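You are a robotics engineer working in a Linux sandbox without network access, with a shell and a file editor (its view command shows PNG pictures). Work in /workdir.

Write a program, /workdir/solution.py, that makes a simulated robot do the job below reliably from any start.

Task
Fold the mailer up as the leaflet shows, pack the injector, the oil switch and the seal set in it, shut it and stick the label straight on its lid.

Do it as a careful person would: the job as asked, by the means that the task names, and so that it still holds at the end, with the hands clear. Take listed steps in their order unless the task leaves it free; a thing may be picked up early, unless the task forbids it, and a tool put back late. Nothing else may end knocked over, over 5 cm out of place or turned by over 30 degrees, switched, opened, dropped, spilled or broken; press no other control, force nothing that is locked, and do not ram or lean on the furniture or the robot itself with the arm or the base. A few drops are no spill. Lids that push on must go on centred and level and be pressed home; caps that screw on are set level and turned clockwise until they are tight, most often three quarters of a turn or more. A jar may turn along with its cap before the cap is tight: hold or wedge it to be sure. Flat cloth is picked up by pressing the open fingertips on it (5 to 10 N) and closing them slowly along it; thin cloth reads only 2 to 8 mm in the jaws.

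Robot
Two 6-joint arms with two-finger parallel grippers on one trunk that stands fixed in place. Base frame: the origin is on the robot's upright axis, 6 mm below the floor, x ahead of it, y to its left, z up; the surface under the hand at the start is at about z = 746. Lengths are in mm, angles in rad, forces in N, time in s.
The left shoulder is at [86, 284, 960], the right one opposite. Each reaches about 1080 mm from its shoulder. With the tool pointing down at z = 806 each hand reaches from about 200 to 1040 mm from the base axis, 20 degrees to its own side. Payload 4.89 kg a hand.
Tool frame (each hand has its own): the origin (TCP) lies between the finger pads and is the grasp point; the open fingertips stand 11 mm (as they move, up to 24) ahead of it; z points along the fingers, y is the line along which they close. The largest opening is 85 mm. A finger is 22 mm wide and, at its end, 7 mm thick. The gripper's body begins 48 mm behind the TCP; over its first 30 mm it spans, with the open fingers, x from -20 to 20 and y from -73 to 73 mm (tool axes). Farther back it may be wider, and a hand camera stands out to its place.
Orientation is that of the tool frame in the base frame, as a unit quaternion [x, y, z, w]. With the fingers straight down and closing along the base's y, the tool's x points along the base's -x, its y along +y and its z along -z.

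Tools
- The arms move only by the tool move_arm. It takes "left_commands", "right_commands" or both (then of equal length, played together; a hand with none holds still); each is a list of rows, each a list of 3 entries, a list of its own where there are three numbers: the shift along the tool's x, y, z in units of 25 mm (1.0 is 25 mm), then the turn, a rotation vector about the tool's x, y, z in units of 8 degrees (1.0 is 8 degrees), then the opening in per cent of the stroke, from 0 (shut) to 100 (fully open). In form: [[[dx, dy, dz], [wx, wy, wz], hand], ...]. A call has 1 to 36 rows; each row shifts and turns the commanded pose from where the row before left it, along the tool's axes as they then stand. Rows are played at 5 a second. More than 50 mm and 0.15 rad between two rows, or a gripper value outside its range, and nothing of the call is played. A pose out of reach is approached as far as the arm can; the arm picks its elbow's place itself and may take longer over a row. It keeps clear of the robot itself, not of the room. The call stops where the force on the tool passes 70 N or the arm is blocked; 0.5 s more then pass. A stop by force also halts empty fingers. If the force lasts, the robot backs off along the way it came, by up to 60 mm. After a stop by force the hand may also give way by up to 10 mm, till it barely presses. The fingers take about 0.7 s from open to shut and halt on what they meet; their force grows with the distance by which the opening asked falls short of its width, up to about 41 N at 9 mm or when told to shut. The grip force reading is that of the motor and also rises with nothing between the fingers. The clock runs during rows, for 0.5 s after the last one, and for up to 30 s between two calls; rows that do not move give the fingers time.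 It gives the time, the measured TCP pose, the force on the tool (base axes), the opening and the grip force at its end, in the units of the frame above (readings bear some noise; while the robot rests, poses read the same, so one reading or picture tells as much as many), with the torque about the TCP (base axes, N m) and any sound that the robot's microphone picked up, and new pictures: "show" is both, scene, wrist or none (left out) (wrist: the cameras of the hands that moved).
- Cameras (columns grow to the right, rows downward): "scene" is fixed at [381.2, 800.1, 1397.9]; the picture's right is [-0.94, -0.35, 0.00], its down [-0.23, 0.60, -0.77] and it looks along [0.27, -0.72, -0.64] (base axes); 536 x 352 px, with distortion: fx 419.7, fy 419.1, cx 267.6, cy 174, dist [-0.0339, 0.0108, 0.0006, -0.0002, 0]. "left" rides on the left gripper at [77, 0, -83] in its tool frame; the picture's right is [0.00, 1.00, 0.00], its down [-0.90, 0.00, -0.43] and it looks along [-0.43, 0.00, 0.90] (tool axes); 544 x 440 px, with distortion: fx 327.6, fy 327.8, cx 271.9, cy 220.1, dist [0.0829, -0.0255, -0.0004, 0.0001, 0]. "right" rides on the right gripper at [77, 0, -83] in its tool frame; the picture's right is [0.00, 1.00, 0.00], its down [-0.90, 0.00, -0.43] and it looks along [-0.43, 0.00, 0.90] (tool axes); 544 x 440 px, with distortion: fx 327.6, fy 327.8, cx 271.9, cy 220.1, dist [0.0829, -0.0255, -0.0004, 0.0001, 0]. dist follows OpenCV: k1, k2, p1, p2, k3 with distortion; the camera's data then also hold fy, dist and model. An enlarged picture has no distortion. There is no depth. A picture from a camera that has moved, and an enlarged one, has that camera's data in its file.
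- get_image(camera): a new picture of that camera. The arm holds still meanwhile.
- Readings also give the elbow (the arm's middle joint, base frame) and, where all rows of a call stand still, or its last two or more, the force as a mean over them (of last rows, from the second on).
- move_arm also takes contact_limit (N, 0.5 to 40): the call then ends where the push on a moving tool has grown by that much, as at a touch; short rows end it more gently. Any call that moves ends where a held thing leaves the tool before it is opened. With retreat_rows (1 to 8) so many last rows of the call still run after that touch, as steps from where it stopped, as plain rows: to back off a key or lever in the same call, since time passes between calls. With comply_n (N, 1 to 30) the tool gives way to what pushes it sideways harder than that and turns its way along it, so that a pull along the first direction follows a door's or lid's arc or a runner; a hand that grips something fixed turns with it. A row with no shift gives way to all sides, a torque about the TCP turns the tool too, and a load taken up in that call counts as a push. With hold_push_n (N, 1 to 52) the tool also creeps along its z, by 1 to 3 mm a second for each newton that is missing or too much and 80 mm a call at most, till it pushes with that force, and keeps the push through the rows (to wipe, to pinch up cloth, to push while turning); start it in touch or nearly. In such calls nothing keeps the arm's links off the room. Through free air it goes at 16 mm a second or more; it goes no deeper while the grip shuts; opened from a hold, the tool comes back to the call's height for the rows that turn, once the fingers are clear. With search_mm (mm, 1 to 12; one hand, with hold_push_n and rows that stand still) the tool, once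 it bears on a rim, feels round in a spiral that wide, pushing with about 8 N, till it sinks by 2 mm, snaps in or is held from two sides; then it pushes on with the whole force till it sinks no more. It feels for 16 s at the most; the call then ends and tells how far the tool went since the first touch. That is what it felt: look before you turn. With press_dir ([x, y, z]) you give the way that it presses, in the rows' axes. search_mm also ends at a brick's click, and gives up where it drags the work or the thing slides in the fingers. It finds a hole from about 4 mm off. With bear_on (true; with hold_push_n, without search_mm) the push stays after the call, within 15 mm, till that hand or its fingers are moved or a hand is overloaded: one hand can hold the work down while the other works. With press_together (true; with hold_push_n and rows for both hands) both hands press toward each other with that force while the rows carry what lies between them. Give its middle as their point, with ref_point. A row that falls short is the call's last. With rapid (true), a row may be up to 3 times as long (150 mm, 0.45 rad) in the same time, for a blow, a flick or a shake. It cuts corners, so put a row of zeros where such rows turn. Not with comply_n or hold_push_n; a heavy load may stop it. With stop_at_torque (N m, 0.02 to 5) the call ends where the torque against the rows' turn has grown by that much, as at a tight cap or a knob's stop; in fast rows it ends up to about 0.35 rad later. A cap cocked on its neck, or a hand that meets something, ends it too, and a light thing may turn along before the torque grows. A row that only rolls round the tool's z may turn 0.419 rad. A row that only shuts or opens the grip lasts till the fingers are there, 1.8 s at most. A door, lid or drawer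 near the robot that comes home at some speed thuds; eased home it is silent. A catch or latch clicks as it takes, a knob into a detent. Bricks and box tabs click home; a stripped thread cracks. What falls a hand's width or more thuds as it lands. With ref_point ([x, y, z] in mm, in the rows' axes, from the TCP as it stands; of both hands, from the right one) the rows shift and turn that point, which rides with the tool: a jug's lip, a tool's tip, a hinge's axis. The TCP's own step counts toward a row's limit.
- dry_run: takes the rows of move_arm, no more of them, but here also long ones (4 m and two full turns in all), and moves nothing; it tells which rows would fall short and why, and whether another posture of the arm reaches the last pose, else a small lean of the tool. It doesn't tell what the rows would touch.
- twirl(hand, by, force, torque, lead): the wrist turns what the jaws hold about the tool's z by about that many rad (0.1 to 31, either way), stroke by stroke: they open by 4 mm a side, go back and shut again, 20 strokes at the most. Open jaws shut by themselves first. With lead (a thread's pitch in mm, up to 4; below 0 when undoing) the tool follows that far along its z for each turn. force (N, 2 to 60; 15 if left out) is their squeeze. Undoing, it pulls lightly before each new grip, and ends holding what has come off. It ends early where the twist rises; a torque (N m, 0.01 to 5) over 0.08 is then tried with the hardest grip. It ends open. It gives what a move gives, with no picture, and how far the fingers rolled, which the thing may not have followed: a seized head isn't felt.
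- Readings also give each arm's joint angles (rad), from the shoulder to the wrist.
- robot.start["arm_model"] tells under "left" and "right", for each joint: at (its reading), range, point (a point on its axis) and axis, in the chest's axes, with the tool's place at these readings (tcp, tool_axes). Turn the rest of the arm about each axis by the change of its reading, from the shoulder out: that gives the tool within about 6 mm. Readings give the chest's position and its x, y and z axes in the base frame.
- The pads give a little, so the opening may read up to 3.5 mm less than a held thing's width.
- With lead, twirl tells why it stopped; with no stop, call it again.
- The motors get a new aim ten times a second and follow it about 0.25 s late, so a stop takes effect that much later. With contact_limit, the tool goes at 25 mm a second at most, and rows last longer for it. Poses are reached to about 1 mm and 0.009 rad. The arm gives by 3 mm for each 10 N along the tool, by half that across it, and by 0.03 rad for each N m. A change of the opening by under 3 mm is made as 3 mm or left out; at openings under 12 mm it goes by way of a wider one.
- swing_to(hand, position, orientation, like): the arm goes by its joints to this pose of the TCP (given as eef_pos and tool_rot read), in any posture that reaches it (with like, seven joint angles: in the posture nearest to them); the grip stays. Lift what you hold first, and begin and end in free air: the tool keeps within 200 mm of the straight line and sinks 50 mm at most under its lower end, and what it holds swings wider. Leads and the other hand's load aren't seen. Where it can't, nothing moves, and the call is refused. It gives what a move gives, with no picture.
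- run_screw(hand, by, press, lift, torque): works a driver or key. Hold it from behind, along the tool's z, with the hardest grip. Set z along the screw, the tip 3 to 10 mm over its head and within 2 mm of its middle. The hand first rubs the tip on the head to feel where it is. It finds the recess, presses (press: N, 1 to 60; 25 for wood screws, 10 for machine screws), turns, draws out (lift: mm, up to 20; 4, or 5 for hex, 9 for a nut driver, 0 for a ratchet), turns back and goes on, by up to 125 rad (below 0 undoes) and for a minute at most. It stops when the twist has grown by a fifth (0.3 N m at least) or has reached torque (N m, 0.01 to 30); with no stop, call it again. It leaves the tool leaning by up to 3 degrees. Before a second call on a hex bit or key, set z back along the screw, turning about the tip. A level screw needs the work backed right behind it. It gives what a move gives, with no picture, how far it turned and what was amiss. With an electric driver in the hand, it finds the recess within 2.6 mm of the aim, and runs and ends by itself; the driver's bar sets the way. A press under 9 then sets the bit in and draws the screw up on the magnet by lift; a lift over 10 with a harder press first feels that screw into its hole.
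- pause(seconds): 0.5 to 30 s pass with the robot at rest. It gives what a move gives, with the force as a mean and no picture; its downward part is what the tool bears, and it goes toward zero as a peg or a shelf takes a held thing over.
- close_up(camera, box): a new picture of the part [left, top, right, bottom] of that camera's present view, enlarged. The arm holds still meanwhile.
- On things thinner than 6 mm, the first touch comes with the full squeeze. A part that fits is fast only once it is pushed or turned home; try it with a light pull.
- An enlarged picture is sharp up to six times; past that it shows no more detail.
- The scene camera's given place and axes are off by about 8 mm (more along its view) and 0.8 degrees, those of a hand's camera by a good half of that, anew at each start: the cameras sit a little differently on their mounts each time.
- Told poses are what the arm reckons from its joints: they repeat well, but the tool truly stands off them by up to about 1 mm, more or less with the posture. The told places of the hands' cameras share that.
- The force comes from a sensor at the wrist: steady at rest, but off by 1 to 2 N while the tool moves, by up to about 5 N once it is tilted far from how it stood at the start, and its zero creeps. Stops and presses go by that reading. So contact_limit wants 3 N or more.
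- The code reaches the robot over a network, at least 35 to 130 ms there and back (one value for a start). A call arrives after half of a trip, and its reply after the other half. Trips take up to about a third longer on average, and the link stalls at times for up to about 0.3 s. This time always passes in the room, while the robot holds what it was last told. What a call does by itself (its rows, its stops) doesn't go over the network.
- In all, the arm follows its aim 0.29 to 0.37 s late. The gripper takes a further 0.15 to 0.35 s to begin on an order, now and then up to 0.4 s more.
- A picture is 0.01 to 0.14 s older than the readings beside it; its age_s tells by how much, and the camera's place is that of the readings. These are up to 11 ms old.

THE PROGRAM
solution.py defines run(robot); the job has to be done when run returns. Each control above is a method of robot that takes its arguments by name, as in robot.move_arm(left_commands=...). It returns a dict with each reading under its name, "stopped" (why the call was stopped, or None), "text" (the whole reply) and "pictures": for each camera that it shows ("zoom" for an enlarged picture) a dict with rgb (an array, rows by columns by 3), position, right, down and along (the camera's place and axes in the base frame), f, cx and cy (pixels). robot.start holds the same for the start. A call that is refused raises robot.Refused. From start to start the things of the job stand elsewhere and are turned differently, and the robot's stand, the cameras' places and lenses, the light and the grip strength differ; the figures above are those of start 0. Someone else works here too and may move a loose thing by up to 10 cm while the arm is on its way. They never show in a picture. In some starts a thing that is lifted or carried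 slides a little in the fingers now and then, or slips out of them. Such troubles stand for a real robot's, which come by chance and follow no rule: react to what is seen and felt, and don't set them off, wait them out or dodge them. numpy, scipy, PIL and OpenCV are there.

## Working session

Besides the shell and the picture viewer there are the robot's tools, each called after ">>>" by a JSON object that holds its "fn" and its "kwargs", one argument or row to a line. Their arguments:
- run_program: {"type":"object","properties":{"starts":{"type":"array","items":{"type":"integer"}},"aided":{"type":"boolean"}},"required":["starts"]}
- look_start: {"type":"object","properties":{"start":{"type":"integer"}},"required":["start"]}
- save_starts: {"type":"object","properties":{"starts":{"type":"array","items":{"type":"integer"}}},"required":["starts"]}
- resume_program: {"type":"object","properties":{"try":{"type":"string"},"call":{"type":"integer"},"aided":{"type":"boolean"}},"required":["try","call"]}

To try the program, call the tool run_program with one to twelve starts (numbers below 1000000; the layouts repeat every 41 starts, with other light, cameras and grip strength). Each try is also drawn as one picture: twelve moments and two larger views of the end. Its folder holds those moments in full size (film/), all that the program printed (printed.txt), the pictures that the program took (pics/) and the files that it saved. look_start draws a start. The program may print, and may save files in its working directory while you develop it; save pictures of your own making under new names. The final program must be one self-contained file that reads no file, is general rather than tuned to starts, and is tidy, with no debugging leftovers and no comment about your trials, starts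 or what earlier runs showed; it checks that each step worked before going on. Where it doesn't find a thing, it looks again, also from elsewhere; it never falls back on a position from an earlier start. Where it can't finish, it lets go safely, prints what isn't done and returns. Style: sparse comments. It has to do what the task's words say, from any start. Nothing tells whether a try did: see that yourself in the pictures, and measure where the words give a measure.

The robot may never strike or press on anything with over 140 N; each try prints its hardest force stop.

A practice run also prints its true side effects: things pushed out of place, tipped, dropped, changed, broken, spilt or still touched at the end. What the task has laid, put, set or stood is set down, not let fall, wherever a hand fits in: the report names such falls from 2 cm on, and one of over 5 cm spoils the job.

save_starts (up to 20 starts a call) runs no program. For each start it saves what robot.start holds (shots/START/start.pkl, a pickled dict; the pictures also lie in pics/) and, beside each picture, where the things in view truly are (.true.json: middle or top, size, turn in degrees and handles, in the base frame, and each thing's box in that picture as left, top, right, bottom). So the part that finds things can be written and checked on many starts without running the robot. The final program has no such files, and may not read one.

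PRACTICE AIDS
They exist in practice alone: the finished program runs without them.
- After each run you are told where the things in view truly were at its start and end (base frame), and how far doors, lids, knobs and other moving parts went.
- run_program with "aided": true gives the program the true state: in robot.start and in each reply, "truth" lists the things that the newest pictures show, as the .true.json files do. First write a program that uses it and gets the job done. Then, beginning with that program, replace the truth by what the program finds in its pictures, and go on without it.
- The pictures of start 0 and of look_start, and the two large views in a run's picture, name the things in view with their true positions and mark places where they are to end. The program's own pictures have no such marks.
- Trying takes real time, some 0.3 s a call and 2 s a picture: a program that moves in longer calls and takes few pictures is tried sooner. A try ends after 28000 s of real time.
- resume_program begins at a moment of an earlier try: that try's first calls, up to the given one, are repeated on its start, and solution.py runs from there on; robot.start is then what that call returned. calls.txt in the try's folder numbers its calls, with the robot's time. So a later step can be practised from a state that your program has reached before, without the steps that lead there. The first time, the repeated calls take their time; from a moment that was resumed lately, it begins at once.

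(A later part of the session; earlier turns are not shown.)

View /tmp/a.png

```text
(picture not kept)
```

```bash
cd /workdir; cat dev/see.py
```

```text
LENS = vec(77, 0, -83)


def viewpoint(frame, target, distance, R, gap=0.0):
    """The pose from which the hand's camera sees a point past its own fingers."""
    tcp = np.asarray(target, float) - R @ (distance * vec(-sind(10), 0, cosd(10)) + LENS)
    return frame.pose(tcp + R[:, 2] * tip_length(gap), R, gap)


def hand_capsules(pose, whole):
    half = pose.gap / 2
    parts = [((0, 0, -85), (0, 0, -260), 45)]
    for s in (1, -1):
        parts += [((0, s * (half + 6), -5), (0, s * (half + 8), -50), 16),
                  ((0, s * (half + 18), -58), (0, s * 52, -100), 24)]
    if whole:
        parts += [((82, 0, -130), (-45, 0, -130), 34), ((0, 0, -265), (0, 0, -300), 120)]
    return [(pose.tip + pose.R @ vec(*a), pose.tip + pose.R @ vec(*b), r) for a, b, r in parts]


class View:
    """A picture of a hand's camera; mounts holds how the cameras truly sit."""

    def __init__(self, hand, picture, mounts, poses):
        self.hand, self.mounts, self.rgb = hand, mounts, np.asarray(picture['rgb'])
        self.raw = dict(picture)  # DEBUG
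        self.place = vec(*picture['position'])
        self.axes = np.column_stack([picture[k] for k in ('right', 'down', 'along')])
        self.focal = vec(picture['f'], picture.get('fy', picture['f']))
        self.middle = vec(picture['cx'], picture['cy'])
        self.dist = picture.get('dist', np.zeros(5))
        self.smooth = cv2.GaussianBlur(self.rgb.astype('f4'), (0, 0), 0.7)
        self.blue = np.ascontiguousarray(self.smooth[..., 2])
        self.blockers = [c for h, p in poses.items() for c in hand_capsules(p, h != hand)]

    def camera(self, state=None):
        d = vec(*[(state or {}).get((self.hand, i), self.mounts.get((self.hand, i), 0.0)) for i in range(6)])
        return self.place + self.axes @ d[:3], self.axes @ cv2.Rodrigues(np.radians(d[3:]))[0]

    def project(self, P, state=None):
        eye, axes = self.camera(state)
        d = (P - eye) @ axes
        depth = np.maximum(d[..., 2], 1e-3)
        x, y, k = d[..., 0] / depth, d[..., 1] / depth, self.dist
        r2 = np.minimum(x * x + y * y, 1.6)
        s = 1 + k[0] * r2 + k[1] * r2 * r2 + 2 * k[2] * np.clip(y, -2, 2) + 2 * k[3] * np.clip(x, -2, 2)
        return np.stack([x * s + k[3] * r2, y * s + k[2] * r2], -1) * self.focal + self.middle

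    def shows(self, P):
        """Which points lie in the picture and are not behind a hand."""
        uv = self.project(P)
        ok = (uv > 4).all(-1) & (uv < vec(*self.blue.shape[::-1]) - 5).all(-1)
        eye = self.camera()[0]
        ray = P - eye
        length2 = (ray * ray).sum(-1)
        for a, b, r in self.blockers:
            for c in np.linspace(a, b, 2 + int(1.5 * np.linalg.norm(b - a) / r)) - eye:
                along = ray @ c
                t = np.clip(along / length2, 0, 1)
                ok &= c @ c - 2 * t * along + t * t * length2 > r * r
        return ok

    def sample(self, image, uv):
        uv = np.clip(uv, -10, 2000).astype('f4')
        return cv2.remap(image, uv[..., 0], uv[..., 1], cv2.INTER_LINEAR, borderMode=cv2.BORDER_REPLICATE)

    def steps(self, uv, normal, reach):
        """How sharply the picture turns from pale to dark along these normals, every half pixel."""
        at = np.arange(-int(2 * reach) - 2, int(2 * reach) + 3) / 2
        line = uv[:, None] + at[:, None] * normal[:, None]
        across = normal[:, None, ::-1] * (1, -1)
        b = sum(self.sample(self.blue, line + k * across) for k in (-1.5, 0, 1.5)) / 3
        level = maximum_filter1d(b, 11, axis=1)[:, 2:-2]
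        return at[2:-2], (b[:, :-4] - b[:, 4:]) / (level + 15)


class Sheet:
    """Hinged panels whose outlines are matched to pictures. A state holds x, y, z, yaw and the creases' angles."""

    def __init__(self, panels, thickness):
        self.panels, self.names, self.thickness = panels, list(panels), thickness
        self.raster = np.full((1400, 1400), 255, np.uint8)
        rows = []
        for i, (name, (parent, crease, way, outline)) in enumerate(panels.items()):
            corners = np.array(outline, float)
            cv2.fillPoly(self.raster, [np.round(corners * 2 + 700).astype(np.int32)], i)
            creases = [(c, w, o) for n, (p, c, w, o) in panels.items() if p and name in (n, p)]
            for a, b in zip(corners, np.roll(corners, -1, 0)):
                n = int(np.linalg.norm(b - a) / 5)
                for t in (np.arange(n) + 0.5) / max(n, 1):
                    p = a + t * (b - a)
                    cut = not any(abs((p - c) @ w) < 0.1 for c, w, _ in creases)
                    rows.append((i, cut, *p, 0, *unit(b - a)[::-1] * (1, -1), 0))
        rows = np.array(rows)
        self.owner, self.cut, self.spot, self.out = rows[:, 0].astype(int), rows[:, 1] > 0, rows[:, 2:5], rows[:, 5:]

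    def frames(self, s):
        R0 = turn('z', s['yaw']) @ turn('x', s.get('pitch', 0)) @ turn('y', s.get('roll', 0))
        R, t = zip(*[panel_frame(n, s, self.panels) for n in self.names])
        return R0 @ np.array(R), np.array(t) @ R0.T + (s['x'], s['y'], s['z'])

    def first_hit(self, frames, eye, P, skip):
        """Distance past each point at which its line of sight meets another panel."""
        length = np.linalg.norm(P - eye, axis=1)
        first = np.full(len(P), np.inf)
        for i, (R, t) in enumerate(zip(*frames)):
            e, ray = (eye - t) @ R, (P - eye) @ R
            k = (self.thickness * (e[2] > 0) - e[2]) / np.where(abs(ray[:, 2]) < 1e-6, 1e-6, ray[:, 2])
            cell = np.clip((e[:2] + k[:, None] * ray[:, :2]) * 2 + 700.5, 0, 1399).astype(int)
            hit = (self.raster[cell[:, 1], cell[:, 0]] == i) & (k > 0) & (skip != i)
            first = np.where(hit, np.minimum(first, (k - 1) * length), first)
        return first

    def edges(self, s, view, only=None):
        """The outline points that this view should show: their numbers, flat places, pixels and normals."""
        frames = R, t = self.frames(s)
        eye = view.camera(s)[0]
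        n = np.flatnonzero(np.isin(self.owner, [self.names.index(k) for k in only or self.names]))
        R, t, spot = R[self.owner[n]], t[self.owner[n]], self.spot[n].copy()
        spot[:, 2] = self.thickness * (((eye - t) * R[:, :, 2]).sum(1) > 0)
        P, out = np.einsum('nij,nj->ni', R, spot) + t, np.einsum('nij,nj->ni', R, self.out[n])
        uv = view.project(P, s)
        along = view.project(P + np.cross(R[:, :, 2], out), s) - uv
        normal = along[:, ::-1] * (1, -1) / (np.linalg.norm(along, axis=1)[:, None] + 1e-9)
        spread = ((view.project(P + out, s) - uv) * normal).sum(1)
        normal *= np.sign(spread)[:, None]
        far_face = P + R[:, :, 2] * (self.thickness - 2 * spot[:, 2:])
        rim = ((view.project(far_face, s) - uv) * normal).sum(1)
        margin = out * (2 / np.maximum(abs(spread), 0.2))[:, None]
        ok = view.shows(P) & (abs(spread) > 0.2)
        ok &= self.first_hit(frames, eye, P - margin, self.owner[n]) > -3
        beyond = self.first_hit(frames, eye, P + margin, self.owner[n])
        ok &= np.isinf(beyond) | (self.cut[n] & (rim > 1.2) & (beyond > -3))
        return n[ok], spot[ok], uv[ok], normal[ok]

    def support(self, s, views, only=None, reach=2.0):
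        """For each outline point in sight, how clearly the pictures show an edge there, from 0 to 1."""
        found = [np.zeros(0)]
        for view in views:
            _, _, uv, normal = self.edges(s, view, only)
            if len(uv):
                found.append(np.clip((view.steps(uv, normal, reach)[1].max(1) - 0.06) / 0.1, 0, 1))
        return np.concatenate(found)

    def scan(self, s, views, key, values, only=None):
        scores = [(self.support({**s, key: v}, views, only) - 0.4).sum() for v in values]
        return {**s, key: float(values[int(np.argmax(np.convolve(scores, (1, 2, 1), 'same')))])}

    def fit(self, start, views, free, reaches=(8, 4, 2.5, 2), only=None):
        """Refine the free entries of a state; free gives how far off each may be."""
        keys, sigma = list(free), vec(*free.values())
        x = x0 = vec(*[start.get(k, 0.0) for k in keys])

        def state(values):
            return {**start, **dict(zip(keys, values))}

        def misses(values):
            s = state(values)
            R, t = self.frames(s)
            return np.concatenate([((view.project(np.einsum('nij,nj->ni', R[own], spot) + t[own], s) - goal)
                                    * normal).sum(1) for view, own, spot, goal, normal in matches])

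        for reach in reaches:
            matches = []
            for view in views:
                n, spot, uv, normal = self.edges(state(x), view, only)
                if len(n):
                    at, drop = view.steps(uv, normal, reach + 0.5)
                    best = (drop * np.exp(-0.5 * (at / reach) ** 2))[:, 1:-1].argmax(1) + 1
                    for _ in range(2):
                        a, b, c = [drop[np.arange(len(n)), best + k] for k in (-1, 0, 1)]
                        shift = at[best] + 0.25 * (a - c) / np.minimum(a - 2 * b + c, -1e-6)
                        best = np.clip(best + (c > b) - 1 * (a > b), 1, len(at) - 2)
                    ok = (b > 0.09) & (b >= np.maximum(a, c))
                    matches.append((view, self.owner[n][ok], spot[ok], (uv + shift[:, None] * normal)[ok], normal[ok]))
            if sum(len(m[1]) for m in matches) < 5:
                break
            miss = misses(x)
            J = np.column_stack([(misses(x + 0.02 * e) - miss) / 0.02 for e in np.eye(len(x))])
            step = np.zeros(len(x))
            for scale in np.linspace(reach / 2, reach / 4, 6):
                weight = 0.3 / (1 + ((miss + J @ step) / scale) ** 2)
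                step = -np.linalg.solve(J.T * weight @ J + np.diag(sigma ** -2),
                                        J.T * weight @ miss + (x - x0) / sigma ** 2)
            x = x + step
        self.matches = matches  # DEBUG
        return state(x)


MAILER = Sheet(PANELS, 3.0)
CELL = 4.0
GRID = np.dstack(np.meshgrid(np.arange(250, 1300, CELL), np.arange(-900, 900, CELL)))


def from_above(view, z):
    """The picture laid out on a level plane over GRID, and where it holds."""
    P = np.dstack([GRID, np.full(GRID.shape[:2], z)])
    return view.sample(view.smooth, view.project(P)) + 4, view.shows(P)


def wood_and_card(view, z):
    rgb, seen = from_above(view, z)
    warm, yellow = np.log(rgb[..., 0] / rgb[..., 2]), np.log(rgb[..., 1] / rgb[..., 2])
    middle = seen & (abs(GRID[..., 0] - 750) < 170) & (abs(GRID[..., 1]) < 600)
    if middle.sum() < 100:
        return np.zeros_like(seen), np.zeros_like(seen), seen
    sure = middle & (yellow > np.percentile(yellow[middle], 85) - 0.15)
    wood = (abs(yellow - np.median(yellow[sure])) < 0.2) & (abs(warm - np.median(warm[sure])) < 0.3)
    card = (warm < np.median(warm[sure]) - 0.4) & (rgb[..., 2] > 1.3 * np.median(rgb[..., 2][sure]))
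    return wood & seen, card & seen, seen


def spot_blank(views, z):
    """Rough place of the flat blank, by matching its shape at every turn."""
    evidence = np.clip(sum(card * 1.0 - wood for wood, card, _ in [wood_and_card(v, z) for v in views]), -1, 1)
    shape = cv2.resize((MAILER.raster < 255).astype('f4'), (175, 175), interpolation=cv2.INTER_AREA)
    shape = 2 * shape - cv2.dilate(shape, np.ones((11, 11)))
    best = []
    for yaw in range(-180, 180, 3):
        turned = cv2.warpAffine(shape, cv2.getRotationMatrix2D((87, 87), -yaw, 1), (175, 175))
        score = cv2.filter2D(evidence.astype('f4'), -1, turned, borderType=cv2.BORDER_CONSTANT)
        best.append((score.max(), *GRID.reshape(-1, 2)[score.argmax()], z, yaw))
    return dict(zip(('x', 'y', 'z', 'yaw'), max(best)[1:]))


def table_edge(views, z, near=None):
    """A frame on the table's front edge, with x along it to the right and y into the table."""
    along = np.arange(-500.0, 501, 8)
    if near is None:
        near, depth, turns = Frame((500, 0, z), -90), np.arange(-260.0, 261), np.arange(-14, 14.1, 0.2)
    else:
        depth, turns = np.arange(-45.0, 46), np.arange(-2, 2.01, 0.05)
    P = near.o + along[:, None, None] * near.R[:, 0] + depth[None, :, None] * near.R[:, 1]
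    rise = np.zeros(P.shape[:2], 'f4')
    for view in views:
        rgb = view.sample(view.smooth, view.project(P)) + 4
        yellow = cv2.GaussianBlur(np.log(rgb[..., 1] ** 2 / rgb[..., 2] / rgb[..., 0]), (9, 1), 1.5)
        rise += np.clip(np.gradient(yellow, axis=1), 0, 0.08) * view.shows(P)
    best = []
    for a in turns:
        cols = np.arange(len(depth)) + along[:, None] * np.tan(np.radians(a))
        score = np.sum([np.interp(c, np.arange(len(depth)), r, 0, 0) for c, r in zip(cols, rise)], axis=0)
        best.append((score.max(), depth[score.argmax()], a))
    score, shift, a = max(best)
    return Frame(near.point(0, shift, 0), near.yaw + a) if score > 0.8 else None


# name: (size, the colour channel that stands out, and by how much)
CARTONS = {'injector': ((105, 46, 22), 0, 0.5), 'seal set': ((70, 45, 22), 1, 0.11),
           'oil switch': ((60, 36, 32), 2, 0.17)}
COMPASS = np.array([(cosd(a), sind(a)) for a in range(0, 360, 10)])
CORNERS = np.array([(x, y, z) for z in (0, 1) for x, y in ((-0.5, -0.5), (0.5, -0.5), (0.5, 0.5), (-0.5, 0.5))])


def carton_blobs(view, white, name, level):
    """Patches of a carton's colour: where they would lie at that level, their size in mm2 and their outline."""
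    _, channel, margin = CARTONS[name]
    tone = np.log(view.smooth / white + 0.03)
    lead = tone[..., channel] - np.delete(tone, channel, axis=2).max(2)
    mask = ((lead > margin) & (tone.max(2) > -1.9)).astype(np.uint8)
    eye, axes = view.camera()
    join = 2 * int(6 * view.focal[0] / (eye[2] - level)) + 1
    count, labels = cv2.connectedComponents(cv2.dilate(mask, np.ones((join, join))))
    for k in np.argsort(-np.bincount(labels[mask > 0], minlength=count))[:8]:
        pixels = np.argwhere((labels == k) & (mask > 0))[:, ::-1]
        if len(pixels) > 30:
            hull = cv2.convexHull(pixels.astype('f4'))[:, 0]
            rays = np.c_[(hull - view.middle) / view.focal, np.ones(len(hull))] @ axes.T
            if (rays[:, 2] < -0.2).all():
                flat = (eye + rays * (level - eye[2]) / rays[:, 2:])[:, :2]
                yield (flat.max(0) + flat.min(0)) / 2, cv2.contourArea(flat.astype('f4')), hull


def find_carton(views, whites, name, floor, where, tolerance):
    """The frame under a carton's middle, with x along its length; where tells which places count."""
    size = vec(*CARTONS[name][0])
    fits = []
    for view in views:
        for spot, area, hull in carton_blobs(view, whites[view.hand], name, floor + size[2] / 2):
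            if not (0.35 < area / size[0] / size[1] < 3.2 and where(vec(*spot, floor))):
                continue
            scale = np.linalg.norm(view.camera()[0] - (*spot, floor)) / view.focal[0]

            def corners(q):
                return CORNERS * size @ turn('z', q[2]).T + (q[0], q[1], floor)

            def misses(q):
                outline = (view.project(corners(q)) @ COMPASS.T).max(0) + q[3]
                spare = (outline - (hull @ COMPASS.T).max(0)) * scale
                return np.append(np.where(spare > 0, 2 * np.log1p(abs(spare) / 2), spare), 3 * q[3])

            fit = min((least_squares(misses, (*spot, a, 0), loss='soft_l1', max_nfev=25) for a in (0, 45, 90, 135)),
                      key=lambda f: f.cost)
            hidden = 1 - view.shows(corners(fit.x)).mean()
            fits.append((np.sqrt(np.mean(fit.fun ** 2)) + 4 * hidden + 0.5 * scale, *fit.x[:3]))
    if fits and min(fits)[0] < tolerance:
        _, x, y, yaw = min(fits)
        note('tcarton', name, np.round(min(fits), 1))  # DEBUG
        return Frame((x, y, floor), yaw)
    return None


LABEL = Sheet({'label': (None, (0, 0), (0, 1), both_halves([(55, -46), (55, 46)]))}, 0.0)
FEEDER_HEIGHT = 75.0


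def spot_label(views, whites, z):
    """Rough place of the label: a pale oblong with the dark feeder behind it."""
    shape = np.zeros((2, 61, 61), 'f4')
    shape[0, 19:42, 17:44] = 1
    shape[1, 42:55, 15:46] = 1
    shape[0] = 2 * shape[0] - cv2.dilate(shape[0], np.ones((5, 5)))
    pale, dark = np.zeros((2, *GRID.shape[:2]), 'f4')
    for view in views:
        rgb, seen = from_above(view, z + FEEDER_HEIGHT)
        rgb = rgb / whites[view.hand]
        pale += seen * (cv2.morphologyEx(rgb[..., 2], cv2.MORPH_CLOSE, np.ones((5, 5))) > 0.7)
        dark += seen * ((rgb[..., 2] < 0.5) & (rgb[..., 2] > rgb[..., 1]) & (rgb[..., 2] < 1.8 * rgb[..., 0]))
    best = []
    for yaw in range(-180, 180, 3):
        warp = cv2.getRotationMatrix2D((30, 30), -yaw, 1)
        a, b = [cv2.filter2D(np.minimum(e, 1), -1, cv2.warpAffine(k, warp, (61, 61))) / k[k > 0].sum()
                for e, k in zip((pale, dark), shape)]
        score = a * np.maximum(b, 0)
        best.append((score.max(), *GRID.reshape(-1, 2)[score.argmax()], z + FEEDER_HEIGHT, yaw))
    return dict(zip(('x', 'y', 'z', 'yaw'), max(best)[1:])) if max(best)[0] > 0.25 else None


def card_colour(views, s):
    """The colour that each hand's camera gives the flat blank."""
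    P = np.mgrid[-80:81:10, -100:281:10, 3:4].reshape(3, -1).T @ turn('z', s['yaw']).T + (s['x'], s['y'], s['z'])
    return {h: np.median(np.vstack([v.sample(v.smooth, v.project(P)[None])[0][v.shows(P)]
                                    for v in views if v.hand == h]), axis=0) for h in ('left', 'right')}
```

```bash
cd /workdir; cat dev/place.py
```

```text
PLACE = dict(x=15, y=15, yaw=5)


class Job(Rig):
    """The robot and what it knows of the scene."""

    def __init__(self, robot):
        super().__init__(robot)
        self.mounts, self.cartons = {}, {}
        self.box = self.edge = self.label = self.whites = None

    @property
    def M(self):
        return frame_of(self.box)

    def look(self, paths=None, hands=None):
        if paths:
            self.move(paths, speed=200, rest=2)
        poses = {h: self.measured(h) for h in self.at}
        views = [View(h, self.robot.get_image(camera=h)['pictures'][h], self.mounts, poses) for h in hands or paths]
        keep(self, views)  # DEBUG
        return views


def frame_of(state):
    return Frame((state['x'], state['y'], state['z']), state['yaw'])


def over(g, hand, goal, height=130):
    """A way to the goal that first rises to this height above the table."""
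    level = g.box['z'] + height
    return [p.moved(UP * max(0, level - p.tip[2])) for p in (g.at[hand], goal)] + [goal]


def overviews(g):
    """Pairs of pictures of the whole table, from one vantage after another."""
    room = Frame((0, 0, 740), -90)
    for across, ahead, distance, tilt in ((270, 565, 540, 0), (270, 830, 570, 18), (470, 720, 500, 10),
                                          (170, 720, 480, 10)):
        poses = {HAND[s]: viewpoint(room, (s * across, ahead, 0), distance, lean(tilt, -90, -90)) for s in HAND}
        yield g.look({h: [g.at[h].moved(UP * max(0, 1010 - g.at[h].tip[2])), p] for h, p in poses.items()})


def find_blank(g, z):
    views = []
    for pair in overviews(g):
        views += pair
        if len(views) > 2:
            state = MAILER.fit(spot_blank(views, z), views, dict(PLACE, z=10), (12, 8, 5))
            if MAILER.support(state, views, reach=5).sum() > 200:
                return state, views
    raise Halt('the flat mailer was not found')


def middle(g):
    """A frame at the middle of the flat blank."""
    return Frame(g.M.point(0, 50, 0), g.M.yaw)


def survey(g):
    g.box, views = find_blank(g, 741)
    square = Frame(middle(g).o, -90)
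    for across, tilt, toward, camera in ((50, 28, -45, -20), (60, 34, -35, -150)):
        views += g.look({HAND[s]: viewpoint(square, (s * across, 0, 0), 380, slant(s, tilt, toward, camera))
                         for s in HAND})
    mounts = {(h, i): 4 if i < 3 else 0.5 for h in g.at for i in range(6)}
    g.box = MAILER.fit(g.box, views, {**PLACE, 'z': 10, **mounts}, (12, 7, 4))
    g.move({HAND[s]: [above(square, (s * 105, 0), tilted(s, 8, 0), g.box['z'] - square.o[2] + z) for z in (116, 16)]
            for s in HAND})
    g.move({h: p.moved(UP * -19) for h, p in g.at.items()}, speed=30, rest=1)
    if min(g.force(h)[2] for h in g.at) < 3:
        g.move({h: p.moved(UP * -7) for h, p in g.at.items()}, speed=30, rest=1)
    g.box['z'] = np.mean([g.measured(h).tip[2] for h in g.at]) - 3.2
    g.move({h: p.moved(UP * 60) for h, p in g.at.items()})
    g.box = MAILER.fit(g.box, views, {**PLACE, **mounts}, (5, 3, 2, 2))
    g.mounts.update({k: g.box.pop(k) for k in mounts})
    g.whites, z = card_colour(views, g.box), g.box['z']
    more = overviews(g)
    while not find_things(g, views):
        pair = next(more, None)
        if pair is None:
            raise Halt('the table edge, the label or a carton was not found')
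        views += pair
    close = g.look({HAND[s]: over(g, HAND[s], g.edge.pose((s * 200, 90, 220), lean(0, 0, -90))) for s in HAND})
    g.edge = table_edge(close, z, g.edge) or g.edge
    versus(g, 'survey edge %.0f %.1f' % (g.edge.o[0], g.edge.yaw))  # DEBUG


def find_things(g, views):
    z = g.box['z']
    g.edge, g.label = table_edge(views[:2] + views[8:], z), spot_label(views[:4] + views[8:], g.whites, z)
    if not (g.edge and g.label):
        return False
    g.label = LABEL.fit(g.label, views, dict(PLACE, z=2))
    g.cartons = {name: find_carton(views, g.whites, name, z, lambda p: on_table(g, p), 9) for name in CARTONS}
    return all(g.cartons.values())


def on_table(g, p):
    return 0 < g.edge.local(p)[1] < 620 and abs(p[1]) < 750


def outside(frame, size, P):
    """Distance of points from an oblong that is centred in a frame."""
    return np.linalg.norm(np.maximum(abs(frame.local(P)[..., :2]) - vec(*size[:2]) / 2, 0), axis=-1)


FEEDER = (120, 118, 75)
OVERHANG = 20.0
NOOK = vec(164.6, 73.1)


def feeder(g):
    return Frame(frame_of(g.label).point(0, 36, -FEEDER[2]), g.label['yaw'])


def workplace(g, room=300, depth=OVERHANG, skew=-2):
    """A place for the mailer with this much room to the feeder, this far behind the table's edge."""
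    corners = g.edge.local([feeder(g).point(c * (120, 164, 0)) for c in CORNERS])
    return Frame(g.edge.point(min(260, corners[:, 0].min()) - room, depth, 0), g.edge.yaw + skew)


def bench(g):
    """Where the folded box is packed and shut."""
    return workplace(g, 230, np.clip(620 - g.edge.o[0], 85, 210), 0)


def outlines(path):
    """Points on the blank's rim along a path of its middle; a path's rows are x, y, z, yaw."""
    rim = MAILER.spot[MAILER.cut][::3] - (0, 50, 0)
    return np.array([rim @ turn('z', p[3]).T + p[:3] for p in path])


def plan_slide(g):
    """A path to the workplace that keeps off the feeder and off what stands at the back of the table."""
    start, work = vec(*middle(g).o, g.M.yaw), workplace(g)
    yaw = start[3] + wrap(work.yaw - start[3])
    pivot, goal = work.point(0, 160, 0), vec(*work.point(0, 60, 0), yaw)
    routes = [[start, goal]]
    for bearing in (-90, -120, -150, 180, -60):
        for length in (10, 60, 130):
            aside = start + (*work.R @ vec(cosd(bearing), sind(bearing), 0) * length, 0)
            routes += [[start, aside, goal], [start, aside, vec(*pivot, start[3]), vec(*pivot, yaw), goal]]
    best = []
    for route in routes:
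        path = np.vstack([start] + [np.linspace(a, b, 2 + int(np.linalg.norm((b - a) * (1, 1, 1, 3)) / 14))[1:]
                                    for a, b in zip(route, route[1:])])
        rim = outlines(path)
        room = outside(feeder(g), FEEDER, rim).min(1)
        cell = np.clip(g.M.local(rim[g.edge.local(rim)[..., 1] > 440])[:, :2] * 2 + 700, 0, 1399).astype(int)
        strays = (MAILER.raster[cell[:, 1], cell[:, 0]] == 255).sum()
        near_edge = np.maximum(0, 60 - g.edge.local(path[1:, :3])[:, 1]).sum()
        best.append((10 * np.maximum(0, 25 - room).sum() + 5 * strays + near_edge + len(path), len(best), path))
    return min(best)[2]


def above(frame, spot, R, height):
    """Shut fingers whose lowest point is this high over a spot."""
    return frame.pose(touching((*spot, height), -UP, R), R)


def stretch(p, side=-1):
    """How far a point lies beyond the easy reach of an upright hand."""
    return np.linalg.norm(p[:2] - (60, -420 * side)) - 880


def reaching(p, side, camera):
    """Tool axes as upright as the arm's reach allows at this point."""
    tilt = np.interp(stretch(p, side), (-500, -420, 15, 150), (-8, 0, 0, 29))
    return lean(tilt, np.degrees(np.arctan2(-420 * side - p[1], 60 - p[0])), camera)


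def fingers_at(place, spots, height):
    """Shut fingers of the right and the left hand at two spots beside the blank."""
    poses = {}
    for side, spot in zip(HAND, spots):
        p = Frame(place[:3], place[3]).point(spot[0], spot[1] - 50, height)
        R = reaching(p, side, place[3] - 90 * np.sign(spots[0][0]))
        poses[HAND[side]] = Pose((*p[:2], touching(p, -UP, R)[2]), R, 0)
    return poses


def shove(g, path, loose, snug):
    """Set the fingers down at the loose spots and push the blank along the path from the snug ones."""
    g.move({h: over(g, h, p) for h, p in fingers_at(path[0], loose, 12).items()})
    g.move(fingers_at(path[0], loose, -0.7), speed=35)
    steps = [fingers_at(p, snug, -0.7) for p in path]
    snagged = g.move({h: [s[h] for s in steps] for h in g.at}, speed=50, rest=2, contact_limit=25)
    g.move({h: [p, p.moved(UP * 40)] for h, p in (g.at if snagged else fingers_at(path[-1], loose, 1)).items()})
    x, y, _ = Frame(path[-1, :3], path[-1, 3]).point(0, -50, 0)
    g.box.update(x=x, y=y, yaw=path[-1, 3])


def slide(g, path):
    """Cage the blank by two opposite nooks between ear and side flap, and take it as far as one stroke goes."""
    def merit(nook):
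        swing = abs(wrap(path[:, 3] + np.degrees(np.arctan2(nook[1], nook[0])) + 90))
        return np.cumprod(swing < 72).sum(), (path[0, 3] - path[-1, 3]) * nook.prod()

    nook = max((NOOK * (u, v) for u in (1, -1) for v in (1, -1)), key=merit)
    spots = np.array([nook, -nook])
    shove(g, path[:merit(nook)[0]], spots + 7 * np.sign(spots), spots + 3 * np.sign(spots))


def square_up(g, work):
    """Push each side flap by its edge to where it belongs."""
    ends = [np.sign(work.local(g.M.point(side * 185, 0, 0))[1]) for side in HAND]
    path = np.array([(*middle(g).o, g.M.yaw), (*work.point(0, 50, 0), g.M.yaw + wrap(work.yaw - g.M.yaw))])
    shove(g, path, *[[(side * 185, end * v) for side, end in zip(HAND, ends)] for v in (78, 69.3)])


def locate_blank(g):
    square = Frame(middle(g).o, -90)
    views = g.look({HAND[s]: over(g, HAND[s], viewpoint(square, (s * 90, 0, 0), 380, tilted(s, 12, 0))) for s in HAND})
    state = MAILER.fit(g.box, views, PLACE, (16, 10, 5, 2.5, 2))
    note('support %.2f' % MAILER.support(state, views).mean(), 'lag', g.M.local(frame_of(state).o).round(1), round(state['yaw'] - g.M.yaw, 1))  # DEBUG
    if MAILER.support(state, views).mean() < 0.6:
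        state = dict(find_blank(g, g.box['z'])[0], z=g.box['z'])
    g.box = state
    versus(g, 'blank')  # DEBUG


def place_blank(g):
    for _ in range(10):
        locate_blank(g)
        work, path = workplace(g), plan_slide(g)
        rim = outlines(path)
        fingers = [Frame(p[:3], p[3]).point(u, v, 0) for p in path for u in (-185, 185) for v in (-140, 40)]
        later = [bench(g).point(u, v, 0) for u in range(-250, 200, 30) for v in range(-80, 161, 30)]
        clear_away(g, np.vstack([*rim, *fingers, *later, rim[-1] - 30 * work.R[:, 0]]))
        off = work.local(g.M.o)
        note('off', off.round(1), round(wrap(g.M.yaw - work.yaw), 1))  # DEBUG
        if abs(off[0]) < 15 and abs(off[1]) + 4 * abs(wrap(g.M.yaw - work.yaw)) < 6:
            return
        if abs(off[0]) < 15 and abs(off[1]) + 3 * abs(wrap(g.M.yaw - work.yaw)) < 45:
            square_up(g, work)
        else:
            slide(g, path)
    raise Halt('the flat mailer would not slide to the edge of the table')


def clear_away(g, swept):
    """Set aside the cartons that lie far off or where the blank will pass."""
    for name in sorted(CARTONS, key=lambda n: -g.cartons[n].o[1]):
        size = CARTONS[name][0]
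        for _ in range(4):
            if outside(g.cartons[name], size, swept).min() > 15 and stretch(g.cartons[name].o) < 0:
                break
            grip = pick(g, name, across=True)
            carton = g.cartons[name]
            spots = [Frame(g.edge.point(-left, depth, 0), carton.yaw)
                     for left in range(300, 601, 15) for depth in range(90, 361, 15)]
            others = np.vstack([f.point(c * k * CARTONS[n][0]) for n, f in g.cartons.items() if n != name
                                for c in CORNERS[:4] for k in ((1, 1, 0), (0, 1, 0))])
            spot = min(spots, key=lambda f: np.linalg.norm(f.o - carton.o) + 50 * (
                max(0, 40 - outside(f, size, swept).min()) + max(0, 50 - outside(f, size, others).min())
                + max(0, 500 - f.o[0]) + max(0, stretch(f.o) + 20)))
            goal = setting(grip, carton, spot)
            g.move({'left': [grip.moved(UP * 40), goal.moved(UP * 40), goal.moved(UP * 8)]})
            if holds(g, name, across=True):
                g.move({'left': goal.moved(-UP)}, speed=20, contact_limit=6)
                g.cartons[name] = spot
                let_go(g, 'left', 16)
            else:
                let_go(g, 'left', 16)
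                seek_carton(g, name)
        else:
            raise Halt('the %s could not be set aside' % name)


def setting(grip, carton, spot):
    """The hand's pose when the carton that it grips lies on a spot."""
    level = unit(grip.R[:, 1] * (1, 1, 0))
    x = np.cross(level, grip.R[:, 2])
    return spot.pose(carton.local(grip.tip), carton.R.T @ aim(np.cross(x, level), x), grip.gap)


def let_go(g, hand, wider):
    g.move({hand: g.at[hand].moved(gap=min(85, g.at[hand].gap + wider))}, rest=3)
    g.move({hand: g.at[hand].moved(UP * 90)})


def holds(g, name, across):
    return g.width('left') > CARTONS[name][0][across] - 3.6


def seek_carton(g, name):
    for views in overviews(g):
        found = find_carton(views, g.whites, name, g.box['z'], lambda p: on_table(g, p), 9)
        if found:
            g.cartons[name] = found
            return
    raise Halt('the %s was not found' % name)


def pick(g, name, across, depth=14):
    """Grip a carton from above with the left hand, across its width or along its length."""
    size = CARTONS[name][0]

    def grip_pose():
        carton = g.cartons[name]
        R = reaching(carton.o, -1, 180 + wrap(carton.yaw + (0 if across else 90) - 180, 180))
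        gap = min(85, size[across] + 22 - 36 * abs(R[2, 1]))
        return Pose(carton.point(0, 0, max(size[2] - depth, 2 + (gap / 2 + 7) * abs(R[2, 1]))), R, gap)

    for _ in range(7):
        hover = grip_pose().moved(UP * 100)
        views = g.look({'left': over(g, 'left', hover, 100)})
        found = find_carton(views, g.whites, name, g.box['z'], lambda p: on_table(g, p), 5)
        if not found:
            seek_carton(g, name)
            continue
        g.cartons[name] = found
        if not fake(g) and name in g.robot.T: note('pick', name, found.local(g.robot.T[name]['centre']).round(1), round(wrap(g.robot.T[name]['yaw'] - found.yaw, 180), 1))  # DEBUG
        grip = grip_pose()
        if np.linalg.norm((grip.tip - hover.tip)[:2]) > 25:
            continue
        g.move({'left': [grip.moved(UP * 60), grip.moved(UP * (depth + 12))]})
        if g.move({'left': grip}, speed=25, contact_limit=7):
            continue
        grip = grip.moved(gap=size[across] - 5)
        g.move({'left': grip}, rest=4)
        note('grip', g.width('left'), g.last.get('left_finger_force'))  # DEBUG
        if holds(g, name, across):
            return grip
        let_go(g, 'left', 25)
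    raise Halt('the %s could not be gripped' % name)
```

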